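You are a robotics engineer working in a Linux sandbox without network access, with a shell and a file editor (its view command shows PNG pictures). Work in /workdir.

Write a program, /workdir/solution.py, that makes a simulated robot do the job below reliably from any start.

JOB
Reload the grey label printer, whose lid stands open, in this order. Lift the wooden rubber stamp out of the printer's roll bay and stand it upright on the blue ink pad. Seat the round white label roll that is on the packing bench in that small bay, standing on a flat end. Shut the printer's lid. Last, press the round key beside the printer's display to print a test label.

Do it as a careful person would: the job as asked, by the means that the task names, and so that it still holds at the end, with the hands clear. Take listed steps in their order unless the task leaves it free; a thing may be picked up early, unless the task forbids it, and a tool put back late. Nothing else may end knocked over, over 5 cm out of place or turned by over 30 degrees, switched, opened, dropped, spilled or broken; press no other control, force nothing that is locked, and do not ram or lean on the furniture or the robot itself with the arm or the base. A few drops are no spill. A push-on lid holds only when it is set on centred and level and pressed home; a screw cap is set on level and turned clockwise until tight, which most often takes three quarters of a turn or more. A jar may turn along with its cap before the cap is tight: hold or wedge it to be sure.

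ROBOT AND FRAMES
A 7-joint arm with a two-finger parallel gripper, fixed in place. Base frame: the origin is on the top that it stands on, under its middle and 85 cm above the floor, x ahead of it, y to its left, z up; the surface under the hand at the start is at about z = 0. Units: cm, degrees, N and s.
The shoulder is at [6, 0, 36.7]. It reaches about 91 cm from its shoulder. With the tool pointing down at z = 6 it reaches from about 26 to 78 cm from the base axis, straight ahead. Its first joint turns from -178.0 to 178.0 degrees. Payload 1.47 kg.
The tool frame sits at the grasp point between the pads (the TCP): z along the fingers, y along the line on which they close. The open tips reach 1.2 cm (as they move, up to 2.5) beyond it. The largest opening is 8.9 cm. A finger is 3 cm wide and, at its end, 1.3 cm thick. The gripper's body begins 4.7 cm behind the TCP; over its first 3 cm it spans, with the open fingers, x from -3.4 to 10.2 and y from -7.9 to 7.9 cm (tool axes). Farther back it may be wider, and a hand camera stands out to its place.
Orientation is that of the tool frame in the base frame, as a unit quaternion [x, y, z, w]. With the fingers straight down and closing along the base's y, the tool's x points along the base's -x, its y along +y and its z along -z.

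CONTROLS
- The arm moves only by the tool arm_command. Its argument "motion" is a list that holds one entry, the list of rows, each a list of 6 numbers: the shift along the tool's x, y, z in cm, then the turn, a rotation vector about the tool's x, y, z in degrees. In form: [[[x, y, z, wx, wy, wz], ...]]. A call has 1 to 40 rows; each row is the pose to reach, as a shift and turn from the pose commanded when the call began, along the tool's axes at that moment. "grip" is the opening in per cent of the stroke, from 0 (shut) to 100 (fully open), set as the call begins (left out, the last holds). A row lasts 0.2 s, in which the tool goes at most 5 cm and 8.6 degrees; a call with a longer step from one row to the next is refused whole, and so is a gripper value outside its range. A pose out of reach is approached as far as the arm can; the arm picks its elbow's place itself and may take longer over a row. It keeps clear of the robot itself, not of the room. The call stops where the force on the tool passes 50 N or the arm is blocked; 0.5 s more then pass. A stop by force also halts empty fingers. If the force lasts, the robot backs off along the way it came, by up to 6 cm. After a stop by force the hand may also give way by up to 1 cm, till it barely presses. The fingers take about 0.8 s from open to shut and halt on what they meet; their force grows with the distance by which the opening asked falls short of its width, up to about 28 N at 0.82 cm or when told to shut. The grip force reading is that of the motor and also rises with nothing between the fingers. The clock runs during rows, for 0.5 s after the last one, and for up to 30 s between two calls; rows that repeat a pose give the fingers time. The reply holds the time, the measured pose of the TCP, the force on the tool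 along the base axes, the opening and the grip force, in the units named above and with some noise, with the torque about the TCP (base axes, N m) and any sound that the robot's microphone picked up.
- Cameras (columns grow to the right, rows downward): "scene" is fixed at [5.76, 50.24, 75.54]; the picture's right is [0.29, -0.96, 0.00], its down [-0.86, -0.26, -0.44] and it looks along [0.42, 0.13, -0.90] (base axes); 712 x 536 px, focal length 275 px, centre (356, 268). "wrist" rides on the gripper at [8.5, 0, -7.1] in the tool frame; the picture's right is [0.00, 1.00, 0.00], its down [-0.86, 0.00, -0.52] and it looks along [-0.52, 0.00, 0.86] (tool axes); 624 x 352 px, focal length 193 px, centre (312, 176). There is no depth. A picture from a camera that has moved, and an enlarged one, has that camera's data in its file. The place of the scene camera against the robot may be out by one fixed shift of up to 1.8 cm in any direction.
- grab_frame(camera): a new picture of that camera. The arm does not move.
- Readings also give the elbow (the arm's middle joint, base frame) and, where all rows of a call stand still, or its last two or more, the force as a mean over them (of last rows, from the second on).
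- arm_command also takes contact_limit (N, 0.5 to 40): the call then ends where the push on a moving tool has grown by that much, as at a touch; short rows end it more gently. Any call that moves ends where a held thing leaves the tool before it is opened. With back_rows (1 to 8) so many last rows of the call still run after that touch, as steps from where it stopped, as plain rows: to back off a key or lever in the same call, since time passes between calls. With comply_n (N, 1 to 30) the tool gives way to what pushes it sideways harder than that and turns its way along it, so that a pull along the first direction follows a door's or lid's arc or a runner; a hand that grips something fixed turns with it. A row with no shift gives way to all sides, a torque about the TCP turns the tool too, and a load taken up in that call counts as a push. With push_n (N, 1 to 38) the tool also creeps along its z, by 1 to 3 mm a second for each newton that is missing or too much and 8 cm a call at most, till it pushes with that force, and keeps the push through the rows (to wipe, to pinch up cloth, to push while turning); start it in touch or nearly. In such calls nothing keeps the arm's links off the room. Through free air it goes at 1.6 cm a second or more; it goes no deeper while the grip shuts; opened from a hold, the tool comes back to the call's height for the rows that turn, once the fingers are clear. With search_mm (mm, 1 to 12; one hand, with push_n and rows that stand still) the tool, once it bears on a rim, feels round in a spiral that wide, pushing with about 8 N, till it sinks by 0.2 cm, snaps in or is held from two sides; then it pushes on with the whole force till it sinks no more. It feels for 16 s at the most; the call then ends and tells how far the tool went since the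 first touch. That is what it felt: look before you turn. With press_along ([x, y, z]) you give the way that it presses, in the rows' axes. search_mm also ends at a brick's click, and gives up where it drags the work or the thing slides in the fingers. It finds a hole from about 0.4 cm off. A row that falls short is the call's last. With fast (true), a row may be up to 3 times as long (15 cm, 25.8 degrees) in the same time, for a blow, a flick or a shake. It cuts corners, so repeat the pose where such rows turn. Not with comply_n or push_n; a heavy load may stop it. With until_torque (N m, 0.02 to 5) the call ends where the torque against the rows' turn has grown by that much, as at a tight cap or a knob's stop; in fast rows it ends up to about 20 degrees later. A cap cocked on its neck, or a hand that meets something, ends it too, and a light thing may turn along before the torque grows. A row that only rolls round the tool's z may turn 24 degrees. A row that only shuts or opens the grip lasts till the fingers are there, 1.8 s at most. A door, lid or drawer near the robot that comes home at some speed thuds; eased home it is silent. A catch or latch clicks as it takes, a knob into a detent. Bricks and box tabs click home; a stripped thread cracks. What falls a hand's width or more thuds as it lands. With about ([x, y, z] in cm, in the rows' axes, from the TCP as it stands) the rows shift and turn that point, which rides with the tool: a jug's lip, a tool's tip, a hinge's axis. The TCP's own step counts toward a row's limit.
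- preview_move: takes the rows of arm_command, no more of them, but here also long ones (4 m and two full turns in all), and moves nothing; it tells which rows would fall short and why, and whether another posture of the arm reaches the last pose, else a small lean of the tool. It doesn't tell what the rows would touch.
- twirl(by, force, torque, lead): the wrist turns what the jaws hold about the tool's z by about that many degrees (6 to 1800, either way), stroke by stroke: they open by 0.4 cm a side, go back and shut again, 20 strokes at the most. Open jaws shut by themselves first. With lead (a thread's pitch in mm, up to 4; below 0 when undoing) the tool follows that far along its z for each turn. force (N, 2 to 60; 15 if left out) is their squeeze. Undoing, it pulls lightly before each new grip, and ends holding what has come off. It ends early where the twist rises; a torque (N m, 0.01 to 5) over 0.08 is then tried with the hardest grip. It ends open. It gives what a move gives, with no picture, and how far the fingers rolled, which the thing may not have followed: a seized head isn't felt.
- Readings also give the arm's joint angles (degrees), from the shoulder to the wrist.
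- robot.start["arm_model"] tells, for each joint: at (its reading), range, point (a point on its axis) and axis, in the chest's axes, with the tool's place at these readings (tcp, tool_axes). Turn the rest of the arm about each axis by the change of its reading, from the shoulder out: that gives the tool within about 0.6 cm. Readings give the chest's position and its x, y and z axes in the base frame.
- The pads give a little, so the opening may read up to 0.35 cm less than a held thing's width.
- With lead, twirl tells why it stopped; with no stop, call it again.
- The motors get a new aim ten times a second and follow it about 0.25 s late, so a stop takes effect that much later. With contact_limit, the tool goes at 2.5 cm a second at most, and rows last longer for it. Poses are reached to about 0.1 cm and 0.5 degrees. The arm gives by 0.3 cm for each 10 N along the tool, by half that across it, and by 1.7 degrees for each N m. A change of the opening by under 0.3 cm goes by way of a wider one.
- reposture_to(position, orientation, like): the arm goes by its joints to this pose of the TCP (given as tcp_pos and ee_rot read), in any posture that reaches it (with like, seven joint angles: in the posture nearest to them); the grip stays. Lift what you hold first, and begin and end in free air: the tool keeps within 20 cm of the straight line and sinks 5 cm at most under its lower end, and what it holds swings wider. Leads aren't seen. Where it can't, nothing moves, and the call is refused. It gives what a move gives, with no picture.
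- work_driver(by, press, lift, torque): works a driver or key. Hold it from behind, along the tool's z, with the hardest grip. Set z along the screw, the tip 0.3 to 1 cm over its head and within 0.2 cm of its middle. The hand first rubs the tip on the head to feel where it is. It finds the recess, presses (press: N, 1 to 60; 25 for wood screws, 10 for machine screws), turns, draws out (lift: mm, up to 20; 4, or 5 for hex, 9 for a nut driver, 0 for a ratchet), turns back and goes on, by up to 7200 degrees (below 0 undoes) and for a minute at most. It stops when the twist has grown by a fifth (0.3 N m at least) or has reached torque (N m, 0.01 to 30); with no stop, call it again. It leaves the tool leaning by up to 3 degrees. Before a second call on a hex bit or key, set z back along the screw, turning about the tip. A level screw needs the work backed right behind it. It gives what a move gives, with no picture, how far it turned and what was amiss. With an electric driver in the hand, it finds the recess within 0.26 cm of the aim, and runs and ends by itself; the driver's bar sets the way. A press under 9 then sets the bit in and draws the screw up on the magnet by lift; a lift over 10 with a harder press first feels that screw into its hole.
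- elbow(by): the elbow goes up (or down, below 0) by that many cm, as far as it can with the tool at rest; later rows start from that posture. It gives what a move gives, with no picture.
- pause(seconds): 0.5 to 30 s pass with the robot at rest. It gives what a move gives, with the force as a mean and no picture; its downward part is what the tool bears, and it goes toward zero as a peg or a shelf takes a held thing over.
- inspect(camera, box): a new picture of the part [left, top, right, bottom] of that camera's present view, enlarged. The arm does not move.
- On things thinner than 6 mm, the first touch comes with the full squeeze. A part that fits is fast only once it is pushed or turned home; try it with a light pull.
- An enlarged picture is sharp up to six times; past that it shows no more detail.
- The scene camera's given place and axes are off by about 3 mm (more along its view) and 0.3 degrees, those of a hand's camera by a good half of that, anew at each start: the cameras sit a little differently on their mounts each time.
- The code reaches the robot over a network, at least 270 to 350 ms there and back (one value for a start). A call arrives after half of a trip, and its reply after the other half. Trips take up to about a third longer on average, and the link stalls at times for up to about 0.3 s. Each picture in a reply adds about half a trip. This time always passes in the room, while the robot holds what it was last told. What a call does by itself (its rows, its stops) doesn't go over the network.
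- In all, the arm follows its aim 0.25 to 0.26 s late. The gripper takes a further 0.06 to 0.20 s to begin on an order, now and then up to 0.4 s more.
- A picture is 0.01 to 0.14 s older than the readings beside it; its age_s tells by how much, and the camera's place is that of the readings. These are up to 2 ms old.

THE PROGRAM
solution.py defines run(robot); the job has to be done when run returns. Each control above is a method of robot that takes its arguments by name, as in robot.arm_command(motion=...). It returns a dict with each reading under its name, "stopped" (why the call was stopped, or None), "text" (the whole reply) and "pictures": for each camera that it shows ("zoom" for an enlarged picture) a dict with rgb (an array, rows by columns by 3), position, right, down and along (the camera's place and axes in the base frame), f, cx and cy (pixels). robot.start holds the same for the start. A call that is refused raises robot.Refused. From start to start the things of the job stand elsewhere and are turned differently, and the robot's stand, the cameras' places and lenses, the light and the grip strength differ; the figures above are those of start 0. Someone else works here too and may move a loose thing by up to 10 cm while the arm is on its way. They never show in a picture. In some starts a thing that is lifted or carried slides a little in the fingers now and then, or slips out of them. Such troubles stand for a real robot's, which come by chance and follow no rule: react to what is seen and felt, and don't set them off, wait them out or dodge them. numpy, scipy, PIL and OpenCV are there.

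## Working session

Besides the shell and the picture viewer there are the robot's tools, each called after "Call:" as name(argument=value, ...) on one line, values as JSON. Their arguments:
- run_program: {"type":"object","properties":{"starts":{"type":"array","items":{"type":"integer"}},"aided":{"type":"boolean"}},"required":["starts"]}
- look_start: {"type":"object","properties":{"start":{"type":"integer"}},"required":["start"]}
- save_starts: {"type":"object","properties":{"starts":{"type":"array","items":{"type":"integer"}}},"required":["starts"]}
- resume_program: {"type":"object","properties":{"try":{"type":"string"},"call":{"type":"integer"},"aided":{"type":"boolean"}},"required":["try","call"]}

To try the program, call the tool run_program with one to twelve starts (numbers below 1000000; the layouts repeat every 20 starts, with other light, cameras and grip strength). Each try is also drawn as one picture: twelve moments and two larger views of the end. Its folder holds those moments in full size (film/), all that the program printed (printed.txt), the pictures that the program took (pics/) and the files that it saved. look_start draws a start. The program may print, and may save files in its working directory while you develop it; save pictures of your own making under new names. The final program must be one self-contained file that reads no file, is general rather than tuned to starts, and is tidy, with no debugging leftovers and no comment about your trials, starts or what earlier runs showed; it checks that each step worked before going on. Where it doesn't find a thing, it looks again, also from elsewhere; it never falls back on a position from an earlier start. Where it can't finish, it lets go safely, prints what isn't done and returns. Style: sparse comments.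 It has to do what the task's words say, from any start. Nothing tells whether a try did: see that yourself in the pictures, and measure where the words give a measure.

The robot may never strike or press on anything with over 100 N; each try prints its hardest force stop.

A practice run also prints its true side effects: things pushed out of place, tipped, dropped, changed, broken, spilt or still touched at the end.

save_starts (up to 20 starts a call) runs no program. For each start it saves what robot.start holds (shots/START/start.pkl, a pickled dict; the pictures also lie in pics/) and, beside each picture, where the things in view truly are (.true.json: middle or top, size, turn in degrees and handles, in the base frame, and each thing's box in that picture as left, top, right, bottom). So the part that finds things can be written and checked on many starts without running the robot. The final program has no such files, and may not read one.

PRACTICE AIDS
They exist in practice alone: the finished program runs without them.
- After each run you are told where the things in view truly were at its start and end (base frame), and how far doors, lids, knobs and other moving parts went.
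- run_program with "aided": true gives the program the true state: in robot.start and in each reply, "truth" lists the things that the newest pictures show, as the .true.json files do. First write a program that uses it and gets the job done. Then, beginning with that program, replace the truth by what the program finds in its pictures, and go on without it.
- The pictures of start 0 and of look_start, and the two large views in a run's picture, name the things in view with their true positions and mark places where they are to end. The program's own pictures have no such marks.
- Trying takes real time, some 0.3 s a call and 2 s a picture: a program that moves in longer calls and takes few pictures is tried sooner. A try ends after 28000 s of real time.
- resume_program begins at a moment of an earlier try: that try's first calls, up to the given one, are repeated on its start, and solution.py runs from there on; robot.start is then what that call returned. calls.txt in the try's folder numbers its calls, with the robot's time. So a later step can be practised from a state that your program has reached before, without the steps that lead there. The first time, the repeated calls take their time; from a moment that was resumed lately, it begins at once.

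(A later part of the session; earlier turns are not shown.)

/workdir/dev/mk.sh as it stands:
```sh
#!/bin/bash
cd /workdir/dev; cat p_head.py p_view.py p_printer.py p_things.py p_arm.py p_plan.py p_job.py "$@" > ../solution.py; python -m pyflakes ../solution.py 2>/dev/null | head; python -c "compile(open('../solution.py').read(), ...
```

```bash
cd /workdir/dev; cat p_job.py; cat t_log.py
```

```text
class Job:
    def __init__(self, robot):
        self.robot, self.arm = robot, Arm(robot)
        self.pad, self.stamp, self.roll = Pad(), Stamp(), Roll()
        self.printer = None
        self.lid = LID_OPEN
        self.held = self.hold = None
        self.rest = None
        self.blocked = []
        self.views = []
        self.mounts = []

    @property
    def bench(self):
        return self.printer[2, 3]

    def planner(self, without=None):
        if self.printer is None:
            return Planner(self.arm, [], 0.0, self.blocked)
        boxes = printer_boxes(self.printer, self.lid)
        for thing in (self.pad, self.stamp, self.roll):
            if thing.pose is not None and thing is not without and thing is not self.held:
                boxes += thing.boxes()
        return Planner(self.arm, boxes, self.bench, self.blocked)

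    def carried(self):
        return np.zeros((0, 3)) if self.held is None else apply(self.hold, self.held.hull)

    def screens(self, thing):
        """The boxes that may hide a part of a thing."""
        boxes = printer_boxes(self.printer, self.lid)
        for other in (self.stamp, self.roll):
            if other is not thing and other.pose is not None:
                boxes += other.boxes(self.arm.pose @ self.hold if other is self.held else None)
        return boxes

    # Looking

    def hand_view(self, picture):
        arm = self.arm
        if arm.width > STROKE - 0.1 and len(self.mounts) < 3:
            error = mount_error(picture, arm.pose)
            self.mounts += [] if error is None else [error]
        return View(picture, arm.pose, arm.width, np.median(self.mounts or [np.zeros(3)], 0))

    def look(self):
        self.views = self.views[-7:] + [self.hand_view(self.robot.grab_frame(camera='wrist')['pictures']['wrist'])]
        return self.views[-1]

    def overview(self):
        return View(self.robot.grab_frame(camera='scene')['pictures']['scene'])

    def try_go(self, goal, lowest=20.0):
        arm = self.arm
        points = np.vstack([hand_points(arm.width), self.carried()])
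        path = self.planner().route(arm.pose, goal, points, lowest, arm.reading['joint angles'][6])
        if not arm.can_follow(path):
            return False
        arm.follow(path, step=4.0 if self.held is None else 3.0)
        return True

    def go(self, goal, lowest=20.0):
        if not self.try_go(goal, lowest) and not self.try_go(goal, lowest + 10):
            self.blocked.append(goal)
            raise Trouble('the arm has no way to a pose')

    def look_at(self, point, reach=27.0, slant=10.0, apart=()):
        poses = self.planner().viewpoints(np.array(point), reach, slant, self.carried(), apart)
        for pose in itertools.islice(poses, 5):
            if self.try_go(pose):
                break
        return self.look()

    def find_printer(self):
        """Tries the likeliest guess from near by; with none left, looks round from further places."""
        arm, start = self.arm, self.robot.start['pictures']
        guesses = printer_guesses(View(start['scene'])) + printer_guesses(self.hand_view(start['wrist']))
        bearings = [wrap(arm.bearing(arm.pose[:3, 3]) + turn) for turn in (0, 35, -35, 70, -70, -105, 105)]
        bearings = [bearing for bearing in bearings if abs(bearing) < 130]
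        for _ in range(16):
            guesses = sorted((g for g in guesses if g[1] > 0.4 and arm.radius(g[0][:3, 3]) < 85), key=lambda g: g[1])
            if guesses:
                self.printer = guess = guesses.pop()[0]
                views = [self.look_at(apply(guess, (0, -3, 7)), 32)]
                self.printer, quality = fit_printer(views, guess, 1.5)
                if quality < 0.45:
                    self.printer, quality = printer_near(views[0], guess, OPEN_EDGES)
                if quality > 0.45:
                    views.append(self.look_at(apply(self.printer, (0, -3, 7)), 28, apart=views))
                    self.printer, quality = fit_printer(views, self.printer, 0.5)
                    if quality > 0.45:
                        return
                self.printer = None
                guesses = [g for g in guesses if distance(g[0], guess) > 4 or turn_between(g[0], guess) > 20]
            elif bearings:
                bearing = bearings.pop(0)
                self.try_go(tool(arm.around(50, bearing, 40), bearing, 25), lowest=38)
                guesses = printer_guesses(self.look()) + printer_guesses(self.overview())
        raise GiveUp('the printer was not found')

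    def check_printer(self, view=None):
        """Makes sure that the printer stands where it did, and follows it if not."""
        edges = OPEN_EDGES if self.lid else SHUT_EDGES
        if view is not None:
            pose, quality = fit_printer([view], self.printer, 0.25, edges)
            if quality > 0.33 and distance(pose, self.printer) < 0.8:
                return
        views = []
        for _ in range(4):
            views = views[-1:] + [self.look_at(apply(self.printer, (0, -6, DECK)), 26, apart=views[-1:])]
            pose, quality = fit_printer(views, self.printer, 0.5, edges)
            if quality > 0.45 and distance(pose, self.printer) < 0.6:
                return
            if quality < 0.45:
                views = views[-1:]
                pose, quality = printer_near(views[0], self.printer, edges)
            if quality > 0.45:
                self.printer = pose
        raise Trouble('the printer is not seen clearly')

    def sightings(self, thing, view, least=0.85):
        """Where a view suggests that the thing is, the likeliest first."""
        found = thing.guesses(view, self.bench, self.screens(thing))
        return [pose for pose, quality in sorted(found, key=lambda f: -f[1])
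                if quality > least * thing.good and self.arm.radius(pose[:3, 3]) < 95
                and abs(self.arm.bearing(pose[:3, 3])) < 130 and distance(pose, self.printer) < 80
                and -1.5 < thing.middle(pose)[2] - self.bench < 20]

    def places_to_search(self, thing):
        if thing.pose is not None:
            yield thing.middle()
        for view in self.views[:-3:-1]:
            yield from (thing.middle(pose) for pose in self.sightings(thing, view, 1.0)[:1])
        for x, y in ((10, -32), (0, -3), (32, -32), (-14, -32), (10, -52), (20, -8), (-16, -8), (0, 18)):
            yield from (thing.middle(pose) for pose in self.sightings(thing, self.overview())[:2])
            yield apply(self.printer, (x, y, 6))

    def locate(self, thing):
        """Finds a thing and measures its pose from two sides."""
        boxes = printer_boxes(self.printer, self.lid) if self.held else self.screens(thing)
        for place in self.places_to_search(thing):
            thing.pose = None
            view = self.look_at(place, slant=thing.slant)
            for guess in self.sightings(thing, view)[:1]:
                if np.linalg.norm(thing.middle(guess) - place) > 9:
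                    view = self.look_at(thing.middle(guess), slant=thing.slant)
                views = [view, self.look_at(thing.middle(guess), slant=thing.slant + 3, apart=[view])]
                near = [pose for pose in self.sightings(thing, views[1]) + [guess]
                        if np.linalg.norm(thing.middle(pose) - thing.middle(guess)) < 6]
                pose, quality = max((thing.fit(views, pose, 0.7, boxes, thing is not self.pad) for pose in near),
                                    key=lambda f: f[1])
                if thing is not self.pad:
                    free = thing.adjust(thing.score(views, pose, 0.3, boxes), pose, (0.3, 0.3, 0.3, 8, 8, 3))
                    if free[1] > quality + 0.025:
                        pose, quality = free
                if quality > thing.good:
                    thing.pose = pose
                    return
        raise GiveUp(f'the {thing.name} was not found')

    def track(self, thing, view):
        """Follows a thing in a new view; tells how far it has moved, or None if it isn't seen."""
        before = thing.middle()
        pose, quality = thing.fit([view], thing.pose, 0.4, self.screens(thing), height=False)
        if quality < thing.good:
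            near = [T for T in self.sightings(thing, view, 1.0) if np.linalg.norm(thing.middle(T) - before) < 15]
            if not near:
                return None
            pose = near[0]
        thing.pose = pose
        return np.linalg.norm(thing.middle() - before)

    def notice(self, view, things):
        """Keeps up with neighbours that may have been moved."""
        for thing in things:
            if thing.pose is None:
                thing.pose = next(iter(self.sightings(thing, view, 1.1)), None)
            elif thing is not self.held:
                before = thing.pose
                if (self.track(thing, view) or 0) < 1.5:
                    thing.pose = before

    def measure_hold(self, view):
        """Finds how the held thing sits between the fingers."""
        thing, hand = self.held, self.arm.pose
        for slack in (0.3, 0.8):
            score = thing.score([view], hand @ self.hold, slack, ())
            pinch = shift(np.array([0, 0, 1]) * apply(inv(self.hold), (0, 0, 0.6)))
            T, quality = refine(lambda poses: score(hand @ poses @ inv(pinch)), self.hold @ pinch,
                                np.array([1, 0.3, 1, 6, 15, 20]) * slack, 9, 90)
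            if quality > thing.good:
                self.hold = T @ inv(pinch)
                return True
        return False

    # Moving things

    def on_pad(self, poses):
        """How far inside the pad's edge the stamp's rubber is at these poses."""
        corners = apply(inv(self.pad.pose) @ poses, grid((-2.9, 2.9), (-1.4, 1.4), (0,)))
        return (self.pad.half - np.abs(corners[..., :2])).min((-1, -2))

    def goals(self, thing):
        """The poses in which a thing may end, with their costs."""
        if thing is self.stamp:
            poses = np.array([self.pad.pose @ flat((x, y, 0), turn + half) for x, y, turn, half in
                              grid((-1, 0, 1), (-0.7, 0, 0.7), (-12, -6, 0, 6, 12), (0, 180))])
            margin = self.on_pad(poses)
            return poses[margin > 0.5], 2.0 * (margin.max() - margin[margin > 0.5])
        poses = [self.printer @ flat((0, 0, BAY_FLOOR), yaw) @ end
                 for yaw in range(0, 360, 5) for end in (np.eye(4), thing.over)]
        return np.array(poses), np.zeros(len(poses))

    def is_placed(self, thing):
        if slant_of(thing.pose) > 10:
            return False
        if thing is self.stamp:
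            return (thing.pose[2, 2] > 0 and self.on_pad(thing.pose) > -0.3
                    and abs(thing.pose[2, 3] - self.pad.pose[2, 3]) < 1.2)
        offset = apply(inv(self.printer), thing.middle()) - (0, 0, BAY_FLOOR + ROLL_HEIGHT / 2)
        return bool((np.abs(offset) < (3.0, 2.3, 1.2)).all())

    def free_spot(self, thing):
        """A bare piece of bench in front of the printer where a thing can be set down and taken anew."""
        spots = apply(self.printer, grid(range(-12, 31, 3), range(-46, -23, 3), (0,)))
        patches = spots[:, None] + np.vstack([ring(radius, 0, 5 * radius) for radius in range(1, 8)])
        clutter, seen = np.zeros(len(spots)), np.zeros(len(spots), bool)
        for view in self.views:
            visible = view.read(view.free, patches).min(-1) > 0.5
            edges = np.linalg.norm(view.read(view.edges(1.5), patches), axis=-1)
            clutter = np.maximum(clutter, visible * (edges > 0.45).mean(-1))
            seen |= visible
        gap = clearance(spots[:, None] + UP, self.planner(thing).boxes, -np.inf)
        costs = (60 * clutter + 5 * ~seen + 6 * ramp(gap, 12, 4) ** 2
                 + (np.abs(self.arm.radius(spots) - 52) / 14) ** 2 + np.linalg.norm(spots - thing.middle(), axis=1) / 30)
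        for T in self.blocked:
            costs += 5 * (np.linalg.norm(spots[:, :2] - T[:2, 3], axis=1) < 7)
        return spots[costs.argmin()]

    def rests(self, thing, spot):
        poses = [flat(spot, yaw) for yaw in range(0, 360, 30)]
        return np.array(poses + [T @ thing.over for T in poses] if thing is self.roll else poses)

    def choose_grasp(self, thing):
        """The grasp to take; where no hold suits both ends, the thing gets a rest on the bench between."""
        planner, goals = self.planner(thing), self.goals(thing)
        cost, grasp, _ = planner.transfer(thing, thing.pose, *goals)
        self.rest = None
        if cost > 4.5:
            spot = self.free_spot(thing)
            rests = self.rests(thing, spot)
            onward = [planner.transfer(thing, T, *goals)[0] for T in rests[:1 if thing is self.roll else 6]]
            options = [(rests, np.resize(onward, len(rests)) + 1.5)]
            if not np.isfinite(cost) and slant_of(thing.pose) > 20:
                lowest = apply(thing.pose, thing.hull)[:, 2].min()
                laid = shift(-thing.middle() * (1, 1, 0) - lowest * UP) @ thing.pose
                laid = np.array([flat(spot, yaw) @ laid for yaw in range(0, 360, 20)])
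                options.append((laid, 12.0 + np.array([planner.transfer(thing, T, rests, np.zeros(len(rests)))[0]
                                                       for T in laid])))
            for poses, costs in options:
                other, first, _ = planner.transfer(thing, thing.pose, poses, costs)
                if other < cost:
                    cost, grasp, self.rest = other, first, (poses, costs)
        if grasp is None:
            raise Trouble(f'no hold on the {thing.name} can be reached')
        return grasp

    def pick_up(self, thing):
        arm = self.arm
        grasp = self.choose_grasp(thing)
        slide = thing.slide if slant_of(thing.pose) < 20 else 0.0
        arm.grip(thing.opening)
        self.go(arm.within_reach(raised(backed(grasp, slide), 8), 0.3))
        before, view = thing.middle(), self.look()
        moved = self.track(thing, view)
        if moved is None or moved > 1.5:
            raise Trouble(f'the {thing.name} is no longer where it was')
        self.notice(view, [other for other in (self.pad, self.stamp, self.roll) if other is not thing])
        grasp = shift(thing.middle() - before) @ grasp
        approach = [raised(backed(grasp, slide), 4), backed(grasp, slide), grasp]
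        if self.planner(thing).room(np.array(approach), hand_points(thing.opening)).min() < 0:
            raise Trouble(f'something has come too near the {thing.name}')
        if not arm.can_follow(approach):
            self.blocked.append(grasp)
            raise Trouble(f'the arm cannot take that hold on the {thing.name}')
        arm.follow(approach[:1], step=2.0)
        arm.settle(approach[0])
        if arm.feel(approach[1:], 6) and distance(arm.pose, grasp) > 0.6:
            self.blocked.append(grasp)
            raise Trouble(f'the hand touched something on its way to the {thing.name}')
        moved = self.track(thing, self.look())
        if moved is not None and moved > 1.3:
            raise Trouble(f'the {thing.name} is not between the fingers')
        hold = inv(arm.pose) @ thing.pose
        arm.grip(0)
        if not thing.widths[0] < arm.width < thing.widths[1]:
            arm.grip(thing.opening)
            raise Trouble(f'the fingers missed the {thing.name}')
        self.held, self.hold = thing, shift(0, -thing.middle(hold)[1], 0) @ hold
        arm.follow([arm.within_reach(raised(arm.pose, 2), 0.3)], step=0.7)

    def choose_placement(self, thing):
        """The tool pose that stands the held thing at its goal, or else on the bench."""
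        planner = self.planner(thing)
        for attempt in range(2):
            poses, costs = self.rest or self.goals(thing)
            poses_of_tool = poses @ inv(self.hold)
            costs = costs + turn_between(poses_of_tool, self.arm.pose) / 90
            place = planner.placement(thing, self.hold[None], np.zeros(1), poses, costs)[2]
            if place is not None:
                return place
            rests = self.rests(thing, self.free_spot(thing))
            self.rest = (rests, np.zeros(len(rests)))
        raise Trouble(f'there is no place to set the {thing.name} down')

    def carry(self, goal):
        """Takes the held thing to a pose; into and out of the bay it passes left of the key."""
        arm, to_printer = self.arm, inv(self.printer)
        inside = [bool((np.abs(apply(to_printer @ T, self.held.middle(self.hold))[:2]) < 8).all())
                  for T in (arm.pose, goal)]
        under = max(T[2, 3] - apply(T, self.carried())[:, 2].min() for T in (arm.pose, goal))
        lowest = under + (DECK + 2.0 if any(inside) else 8.0)
        points = np.vstack([hand_points(arm.width), self.carried()])
        planner, roll = self.planner(), arm.reading['joint angles'][6]
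        if inside[0] == inside[1]:
            path = planner.route(arm.pose, goal, points, lowest, roll)
        else:
            gate = (arm.pose if inside[0] else goal).copy()
            gate[:3, 3] = apply(self.printer, (-1.5, -21, lowest))
            path = planner.route(arm.pose, gate, points, lowest, roll) + planner.route(gate, goal, points, lowest)
        arm.follow(path, step=3.0)

    def put_down(self, thing):
        arm = self.arm
        for _ in range(6):
            place = self.choose_placement(thing)
            seating = thing is self.roll and self.rest is None
            height = DECK - BAY_FLOOR + 2.0 if seating else 8.0
            self.carry(arm.within_reach(raised(place, height), 0.3))
            view = self.look()
            self.measure_hold(view)
            if seating:
                self.check_printer(view)
            else:
                self.notice(view, (self.stamp, self.roll))
                if self.rest is not None:
                    self.notice(view, (self.pad,))
                elif self.track(self.pad, view) is None:
                    self.locate(self.pad)
            place = self.choose_placement(thing)
            if distance(arm.pose, raised(place, height)) < 3.0 and turn_between(arm.pose, place) < 20:
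                break
        else:
            raise Trouble(f'the place for the {thing.name} cannot be settled')
        if not arm.can_follow([raised(place, 3), place]):
            self.blocked.append(place)
            raise Trouble(f'the arm cannot set the {thing.name} down that way')
        above = raised(place, height - 0.5 if seating else 3.0)
        arm.follow([above], step=2.0)
        arm.settle(above)
        touched = arm.feel([raised(place, 1.0)], 3.0) or arm.feel([raised(place, -1.3)], 2.0, step=0.25)
        view = self.look()
        self.measure_hold(view)
        standing = arm.pose @ self.hold
        lowest = apply(standing, thing.hull)[:, 2].min()
        support = self.bench + (0.0 if self.rest else BAY_FLOOR if seating else PAD_HEIGHT)
        if not touched or abs(lowest - support) > 1.3:
            self.blocked.append(place)
            raise Trouble(f'the {thing.name} did not come down where it should')
        arm.grip(thing.opening)
        thing.pose, self.held = standing, None
        self.withdraw(10.0)

    def withdraw(self, height):
        arm = self.arm
        arm.follow([arm.within_reach(raised(arm.pose, 3.0), 0.2)], step=1.0)
        arm.follow([arm.within_reach(raised(arm.pose, height - 3.0), 0.3)], step=2.5)

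    def recover(self):
        """After a mishap: notes whether the hand has lost its load, and rises clear."""
        self.arm.reading = self.robot.pause(seconds=1.0)
        if self.held is not None:
            self.held.pose = self.arm.pose @ self.hold
            if self.arm.width < self.held.widths[0]:
                self.held.pose = raised(self.held.pose, self.bench + 6 - self.held.middle()[2])
                self.held = None
        if self.printer is None or self.arm.pose[2, 3] < self.bench + 25:
            self.withdraw(7.0)

    def persist(self, step, times):
        """Repeats a step until it reports success, recovering from each mishap."""
        for _ in range(times):
            try:
                if step():
                    return
            except (Trouble, self.robot.Refused) as trouble:
                print('Trying again:', trouble)
                try:
                    self.recover()
                except Trouble:
                    pass
        raise GiveUp('the step failed too often')

    def bring(self, thing):
        """One round of getting a thing to its goal; tells whether it is there."""
        if self.held is None:
            if self.pad.pose is None:
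                self.locate(self.pad)
                self.notice(self.views[-1], (self.roll,))
            self.locate(thing)
            view = self.views[-1]
            if distance(thing.pose, self.printer) < 12:
                self.check_printer(view)
            elif thing is self.stamp and distance(thing.pose, self.pad.pose) < 12:
                if self.track(self.pad, view) is None:
                    self.locate(self.pad)
            if self.is_placed(thing):
                return True
            self.pick_up(thing)
        self.put_down(thing)
        return False

    # Lid and key

    def press(self, point, force, depth):
        """Touches a point on the printer from above; tells how far over it the fingers stopped."""
        arm = self.arm
        pose = self.planner().poke(apply(self.printer, point))
        if pose is None:
            raise Trouble('the fingers cannot reach the printer from above')
        self.go(raised(pose, 5.0))
        arm.follow([raised(pose, 1.5)], step=2.0)
        arm.settle(raised(pose, 1.5))
        touched = arm.feel([raised(pose, -depth)], force, step=0.15)
        height = arm.pose[2, 3] - pose[2, 3]
        self.withdraw(7.0)
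        return height if touched else None

    def shut_lid(self):
        arm = self.arm
        arm.grip(0)
        if self.lid:
            self.check_printer(self.views[-1])
            stroke = self.planner().lid_stroke(self.printer)
            if stroke is None:
                raise GiveUp('the back of the lid is out of reach')
            self.go(stroke[0], lowest=28.0)
            arm.settle(stroke[0], within=0.3)
            if arm.feel(stroke[1:2], 4):
                self.blocked.append(stroke[1])
                raise Trouble('the fingers did not get behind the lid')
            arm.feel(stroke[2:], 14)
            self.withdraw(8.0)
        self.lid = LID_OPEN
        view = self.look_at(apply(self.printer, (0, -6, DECK)), 26)
        printer, quality = fit_printer([view], self.printer, 0.5, SHUT_EDGES)
        if not lid_looks_shut(view, printer if quality > 0.45 else self.printer):
            raise Trouble('the lid is still open')
        self.lid = 0.0
        self.check_printer(view)
        height = self.press((0, -4.0, HINGE[2] + LID_BACK), 8.0, 1.0)
        if height is None or abs(height) > 0.7:
            raise Trouble('the lid does not lie flat')
        return True

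    def press_key(self):
        self.check_printer(self.look())
        self.press(KEY, 5.0, 1.0)
        views = []
        for _ in range(2):
            views.append(self.look_at(apply(self.printer, (0, -17, 6)), 28, apart=views))
            if tray_shows_label(views[-1], self.printer):
                return True
        self.check_printer()
        raise Trouble('no label came out')

    def let_go(self):
        if self.held is not None:
            self.arm.feel([raised(self.arm.pose, self.bench - self.arm.pose[2, 3])], 3.0)
            self.arm.grip(self.held.opening)
            self.held = None
            self.withdraw(12.0)

    def run(self):
        steps = [('stand the stamp on the ink pad', lambda: self.bring(self.stamp), 14),
                 ('seat the roll in the bay', lambda: self.bring(self.roll), 14),
                 ('shut the lid', self.shut_lid, 4),
                 ('press the key', self.press_key, 3)]
        try:
            self.persist(lambda: self.find_printer() or True, 2)
            while steps:
                self.persist(*steps[0][1:])
                steps.pop(0)
            print('Done.')
        except GiveUp as reason:
            print(f'Stopped, as {reason}. Not done:', '; '.join(step[0] for step in steps))
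            self.let_go()


def run(robot):
    Job(robot).run()


# ---- dev only ----
import pickle, time, traceback
np.set_printoptions(suppress=True, precision=2, linewidth=200)
class Spy:
    def __init__(s, robot):
        s.r=robot; s.start=robot.start; s.Refused=robot.Refused; s.t={}; s.f=open('dev.log','w'); s.pics=[]; s.job=None; s.note(robot.start); s.stack=[]
    def log(s,*a):
        print(f"{s.job.arm.reading['clock']:6.1f}",*a,file=s.f,flush=True)
    def note(s,r):
        for t in r.get('truth') or []:
            k=t['name']+('*' if t['name']=='ink pad' and 'top' not in t else '')
            held=s.job and s.job.held and s.job.held.name in k
            if k in s.t and k in ('ink pad','label roll','print key','rubber stamp') and not held:
                c=lambda t:np.array(t.get('centre',t.get('top')))
                if np.linalg.norm(c(t)-c(s.t[k]))>0.6: s.log('MOVED',k,c(s.t[k]),'->',c(t),s.t[k].get('yaw'),t.get('yaw'),t.get('tilt'))
            s.t[k]=t
    def __getattr__(s,name):
        def call(**k):
            r=getattr(s.r,name)(**k); s.note(r)
            if name=='grab_frame': s.pics.append(dict(camera=k['camera'],position=np.array(r['pictures'][k['camera']]['position']),hand=s.job.arm.pose,width=s.job.arm.width,truth=dict(s.t),stack=list(s.stack),held=s.job.held and s.job.held.name,hold=s.job.hold,clock=s.job.arm.reading['clock'],printer=s.job.printer,lid=s.job.lid,mount=np.median(s.job.mounts or [np.zeros(3)],0)))
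            if r.get('heard') or (r.get('stopped') and 'as much' not in r['stopped']): s.log('  EVENT',r['clock'],r.get('heard'),(r.get('stopped') or '')[:110],s.rel(r['tcp_pos']),'w',r['gripper_width'])
            if name=='preview_move' and str(r.get('would fall short','')).startswith('row'): s.log('  PREVIEW',str(r['would fall short'])[:200])
            return r
        return call
    def rel(s,p):
        return np.round(p if s.job.printer is None else apply(inv(s.job.printer),p),1)
    def true_pose(s,thing):
        t=s.t.get({'stamp':'rubber stamp','roll':'label roll'}.get(thing.name,thing.name))
        return t
    def off(s,thing,pose):
        t=s.true_pose(thing)
        if pose is None: return 'None'
        o=f'at {s.rel(thing.middle(pose))} slant {slant_of(pose):.0f}'
        if t is None: return o
        c=apply(pose,(0,0,{'stamp':3.9,'roll':3.2}.get(thing.name,0)))
        o+=f" err {c-t.get('centre',t.get('top'))} true tilt {t.get('tilt')}"
        if thing.name!='roll': o+=f" dyaw {wrap(yaw_of(pose)-t['yaw'],180):.0f}"
        return o
def spy_on(spy, job):
    def tell(T):
        if T is None: return '-'
        h,t,l=tool_angles(T); return f'{spy.rel(T[:3,3])} h{wrap(h-yaw_of(job.printer)):.0f} t{t:.0f} l{l:.0f} j{job.arm.wrist_roll(T):.0f} s{job.arm.spare_reach(T):.1f}'
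    def wrapit(name, say):
        f=getattr(job,name)
        def g(*a,**k):
            spy.stack.append(name); t=time.process_time()
            try: r=f(*a,**k)
            except Exception as e:
                if len(spy.stack)==1 or not getattr(e,'told',0): spy.log('!!',name,type(e).__name__,e); e.told=1
                raise
            finally: spy.stack.pop()
            spy.log(name,say(r,*a),f'({time.process_time()-t:.1f}s)'); return r
        setattr(job,name,g)
    def pr(*a):
        t=spy.t.get('print key')
        return f"{job.printer[:3,3]} yaw {yaw_of(job.printer):.1f} "+(f"key err {job.printer[:3,:3].T@(apply(job.printer,KEY)-t['handles'][0])}" if t else '')
    wrapit('find_printer',pr); wrapit('check_printer',pr)
    wrapit('locate',lambda r,t:f'{t.name} {spy.off(t,t.pose)} q{t.q:.2f}')
    wrapit('track',lambda r,t,v:f'{t.name} moved {r and round(r,2)} {spy.off(t,t.pose)} q{t.q:.2f}')
    wrapit('measure_hold',lambda r,v:f'{r} {spy.off(job.held,job.arm.pose@job.hold)} w{job.arm.width}')
    wrapit('choose_grasp',lambda r,t:f'{tell(r)} rest {job.rest and spy.rel(job.rest[0][0,:3,3])}')
    wrapit('choose_placement',lambda r,t:f'{tell(r)} rest {job.rest is not None}')
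    wrapit('pick_up',lambda r,t:f'w{job.arm.width}'); wrapit('put_down',lambda r,t:''); wrapit('press',lambda r,*a:r); wrapit('shut_lid',lambda r:r); wrapit('press_key',lambda r:r)
    for th in (job.pad,job.stamp,job.roll):
        def mk(th,f):
            def g(*a,**k):
                r=f(*a,**k); th.q=r[1]; return r
            return g
        th.q=0; th.adjust=mk(th,th.adjust)
def run(robot):
    spy=Spy(robot); job=Job(spy); spy.job=job; spy_on(spy,job)
    try: (globals().get('dev_main') or Job.run)(job)
    except Exception: print(traceback.format_exc()[-700:]); spy.log(traceback.format_exc())
    spy.log('END'); pickle.dump(spy.pics,open('pics.pkl','wb'))
```

```bash
cd /workdir/dev; cat ds.py ed.py; ./mk.sh t_log.py
```

```text
"""dev helpers: load the program's parts and the saved pictures"""
import json,glob,pickle,os,re,sys,time
from PIL import Image
PARTS=['p_head','p_view','p_printer','p_things','p_arm','p_plan','p_job']
for _p in PARTS:
    if os.path.exists(f'/workdir/dev/{_p}.py'): exec(compile(open(f'/workdir/dev/{_p}.py').read(),_p,'exec'))
np.set_printoptions(suppress=True,precision=2,linewidth=200)
def pic(path):
    c=json.load(open(path.replace('.png','.json'))); c['rgb']=np.array(Image.open(path).convert('RGB')); return c
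def hand_of(c):
    y=np.array(c['right']); a=np.radians(31.1); z=np.array(c['along'])*np.cos(a)-np.array(c['down'])*np.sin(a)
    T=np.eye(4); T[:3,:3]=np.stack([np.cross(y,z),y,z],1); T[:3,3]=np.array(c['position'])-T[:3,:3]@CAMERA; return T
def view(path,width=8.9):
    c=pic(path)
    return View(c,hand_of(c),width) if 'wrist' in path else View(c)
def truth0(n):
    t={}
    for cam in ('wrist','scene'):
        for x in json.load(open(f'/workdir/shots/{n%20}/pics/000_{cam}.true.json'))['things']: t[x['name']+('*' if x['name']=='ink pad' and 'top' not in x else '')]=x
    return t
def printer0(n):
    t=truth0(n); s=t['rubber stamp']; k=np.array(t['print key']['centre']); c=np.array(s['centre'])
    yaw=wrap(np.degrees(np.arctan2(*(k-c)[1::-1]))-np.degrees(np.arctan2(KEY[1],KEY[0])))
    yaw=round(yaw/45)*45
    p=np.array(t['printer lid']['pivot']); o=(p-flat((0,0,0),yaw)[:3,:3]@HINGE+k-flat((0,0,0),yaw)[:3,:3]@(KEY-[0,0,.2])+c-[0,0,5.1])/3
    return flat(o,yaw)
def err(T,R):
    return np.r_[apply(inv(R),T[:3,3]),wrap(yaw_of(T)-yaw_of(R))]
def draw(v,sets,box=None,sc=3):
    im=cv2.resize(v.rgb.astype(np.uint8),None,fx=sc,fy=sc,interpolation=cv2.INTER_CUBIC)
    for pts,col in sets:
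        for p in (v.project(pts)+0.5)*sc: cv2.circle(im,(int(p[0]),int(p[1])),1,col,-1)
    if box is not None:
        c,r=box; r=int(r*v.pixels_per_cm(c)*sc); p=(v.project(c)*sc)
        im=cv2.getRectSubPix(im,(2*r,2*r),(float(p[0]),float(p[1]))); im=cv2.resize(im,(360,360),interpolation=cv2.INTER_AREA)
    return im
def sheet(ims,cols,out):
    h=max(i.shape[0] for i in ims); w=max(i.shape[1] for i in ims); M=np.zeros((h*-(-len(ims)//cols),w*cols,3),np.uint8)
    for k,i in enumerate(ims): M[k//cols*h:k//cols*h+i.shape[0],k%cols*w:k%cols*w+i.shape[1]]=i
    Image.fromarray(M).save(out)
def contour(v,T,gap,middle,r=8):
    s=v.pixels_per_cm(middle); c=v.project(middle); k=np.arange(-r*s,r*s,0.34); px=np.stack(np.meshgrid(k+c[0],k+c[1]),-1)
    rays=v.rays(px.reshape(-1,2)); g=gap(apply(inv(T),v.position)[None],rays@T[:3,:3])[0]
    return v.position+30*rays[np.abs(g)<0.17/s]
def roll_pts(T): return apply(T,np.vstack([ROLL_FACE,ROLL_CORE,circle(ROLL_RADIUS,(0,0,0),28)])[:,:3])
def run_views(folder):
    """[(View, info)] of an aided/dev run"""
    infos=pickle.load(open(folder+'/pics.pkl','rb')); fs=[f for f in sorted(glob.glob(folder+'/pics/*.png')) if not os.path.basename(f).startswith('000')]
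    assert len(fs)==len(infos),(len(fs),len(infos))
    for f,i in zip(fs,infos): i['file']=f
    return infos
def V(i,mount=None):
    c=pic(i['file']); return View(c,i['hand'],i['width'],i.get('mount',(0,0,0)) if mount is None else mount) if i['camera']=='wrist' else View(c)
def true_stamp(i):
    t=i['truth']['rubber stamp']; c=np.array(t['centre'])
    if t['tilt']<1: return flat(c-[0,0,3.9],t['yaw'])
    z=unit(np.array(t['handles'][0])-c); x=flat((0,0,0),t['yaw'])[:3,0]; y=unit(np.cross(z,x)); T=shift(c-3.9*z); T[:3,:3]=np.stack([np.cross(y,z),y,z],1); return T
def masks(v,m,mid,r=7):
    old=v.rgb; v.rgb=np.dstack([m[0],m[1]*.5,v.blue])*255; im=draw(v,[],(mid,r),3); v.rgb=old; return im
def sub(file,*pairs):
    p=f'/workdir/dev/{file}.py'; s=open(p).read()
    for a,b in zip(pairs[::2],pairs[1::2]):
        assert s.count(a)==1,(file,s.count(a),a[:70]); s=s.replace(a,b)
    open(p,'w').write(s)
def swap(file,start,end,new):
    p=f'/workdir/dev/{file}.py'; s=open(p).read(); assert s.count(start)==1,(file,start,s.count(start))
    a=s.index(start); b=len(s) if end is None else s.index(end,a+1); open(p,'w').write(s[:a]+new+s[b:])
1504 ../solution.py
```

Call:
run_program(starts=[19,0], aided=true)

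```text
start 19: the program ran to its end; ended at 273 s after 183 calls; force stops 0; side effects: stamp tipped; picture: runs/009_start19/film.png
truly, at the start (base frame, cm): rubber stamp middle [6.5, 64.2, 5.1], turned 45.0 degrees; ink pad top [56.8, 65.1, 1.4], turned -106.0 degrees; label roll middle [46.2, 40.9, 3.2], turned -71.0 degrees; printer roll bay top [6.5, 64.2, 1.2], turned 45.0 degrees; printer lid middle [0.1, 70.6, 16.1], turned to 110.0 degrees (shut 0.0, open 110.0); print key middle [17.7, 59.4, 10.0], slid to -0.0 (shut 0.0, open 0.2)
truly, at the end (base frame, cm): rubber stamp middle [29.8, 44.6, 1.6], turned 116.0 degrees; ink pad top [56.8, 65.1, 1.4], turned -106.0 degrees; label roll middle [46.2, 40.9, 3.2], turned -71.0 degrees; printer roll bay top [6.5, 64.2, 1.2], turned 45.0 degrees; printer lid middle [0.1, 70.6, 16.1], turned to 110.0 degrees (shut 0.0, open 110.0); print key middle [17.7, 59.4, 10.0], slid to -0.0 (shut 0.0, open 0.2); label printer middle [11.0, 59.7, 5.0], turned 45.0 degrees; scale power key middle [34.3, 76.7, 5.2], slid to -0.0 (shut 0.0, open 0.2); check scale middle [23.9, 82.2, 3.5], turned 45.0 degrees; tare key middle [37.1, 79.5, 5.2], slid to -0.0 (shut 0.0, open 0.2); label printer cord middle [-6.3, 59.8, 0.9]; sponge middle [14.1, 33.9, 1.6]; spray bottle trigger middle [27.8, 101.3, 22.5], turned to -0.0 degrees (shut 0.0, open 20.0); nut pouch middle [48.6, 85.4, 3.1], turned 137.0 degrees; ink pad middle [60.3, 64.1, 0.8], turned -106.0 degrees; label printer plug middle [-13.9, 56.8, 5.0], turned 135.0 degrees
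truly, parts that move: printer lid turns from 0 (shut) to 110 (open) degrees: 110 at the start, 110 to 110 on the way, 110 at the end; print key slides from 0 (shut) to 2 (open) mm: -0 at the start, -0 to -0 on the way, -0 at the end; roller outfeed button slides from 0 (shut) to 4 (open) mm: -0 at the start, -0 to -0 on the way, -0 at the end; speed dial turns from 0 (shut) to 120 (open) degrees: 60 at the start, 60 to 60 on the way, 60 at the end; roller return button slides from 0 (shut) to 4 (open) mm: -0 at the start, -0 to -0 on the way, -0 at the end; scale power key slides from 0 (shut) to 2 (open) mm: -0 at the start, -0 to -0 on the way, -0 at the end; tare key slides from 0 (shut) to 2 (open) mm: -0 at the start, -0 to -0 on the way, -0 at the end; reset button slides from 0 (shut) to 4 (open) mm: -0 at the start, -0 to -0 on the way, -0 at the end
Trying again: the stamp did not come down where it should
Trying again: the move was stopped: stopped in row 1: the held thing left the tool; the commanded pose is now the measured one
Trying again: no hold on the stamp can be reached
Trying again: the arm fell short of a pose
Stopped, as the stamp was not found. Not done: stand the stamp on the ink pad; seat the roll in the bay; shut the lid; press the key

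start 0: the program ran to its end; ended at 200 s after 116 calls; force stops 0; side effects: none; picture: runs/009_start0/film.png
truly, at the start (base frame, cm): rubber stamp middle [10.0, 60.7, 5.1], turned 45.0 degrees; ink pad top [51.9, 57.8, 1.4], turned 156.0 degrees; label roll middle [44.1, 32.1, 3.2], turned 49.0 degrees; printer lid middle [3.6, 67.1, 16.1], turned to 110.0 degrees (shut 0.0, open 110.0); print key middle [21.2, 55.9, 10.0], slid to -0.0 (shut 0.0, open 0.2)
truly, at the end (base frame, cm): rubber stamp middle [51.9, 58.1, 5.3], turned -23.0 degrees; ink pad top [51.9, 57.8, 1.4], turned 156.0 degrees; label roll middle [10.0, 60.9, 4.4], turned 2.0 degrees; printer lid middle [9.8, 60.9, 10.8], turned to -0.0 degrees (shut 0.0, open 110.0); print key middle [21.2, 55.9, 10.0], slid to -0.0 (shut 0.0, open 0.2); label printer middle [14.5, 56.2, 5.0], turned 45.0 degrees; sponge middle [17.7, 30.4, 1.6]; roller outfeed button middle [-4.9, 40.3, 10.8], slid to -0.0 (shut 0.0, open 0.4); roller return button middle [-9.2, 36.1, 10.8], slid to -0.0 (shut 0.0, open 0.4); label printer cord middle [-2.8, 56.2, 0.9]; speed dial middle [-11.5, 44.0, 11.4], turned to 60.0 degrees (shut 0.0, open 120.0); scale power key middle [37.8, 73.2, 5.2], slid to -0.0 (shut 0.0, open 0.2); marker pen middle [-0.7, 29.0, 0.9], turned 51.0 degrees; label printer plug middle [-10.3, 53.3, 5.0], turned 135.0 degrees; check scale middle [27.4, 78.7, 3.5], turned 45.0 degrees; ink pad middle [50.4, 54.5, 0.8], turned 156.0 degrees
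truly, parts that move: printer lid turns from 0 (shut) to 110 (open) degrees: 110 at the start, -0 to 110 on the way, -0 at the end; print key slides from 0 (shut) to 2 (open) mm: -0 at the start, -0 to 1.2 on the way, -0 at the end; roller outfeed button slides from 0 (shut) to 4 (open) mm: -0 at the start, -0 to -0 on the way, -0 at the end; speed dial turns from 0 (shut) to 120 (open) degrees: 60 at the start, 60 to 60 on the way, 60 at the end; roller return button slides from 0 (shut) to 4 (open) mm: -0 at the start, -0 to -0 on the way, -0 at the end; scale power key slides from 0 (shut) to 2 (open) mm: -0 at the start, -0 to -0 on the way, -0 at the end; tare key slides from 0 (shut) to 2 (open) mm: -0 at the start, -0 to -0 on the way, -0 at the end; spray bottle trigger turns from 0 (shut) to 20 (open) degrees: -0 at the start, -0 to -0 on the way, -0 at the end
Done.
```

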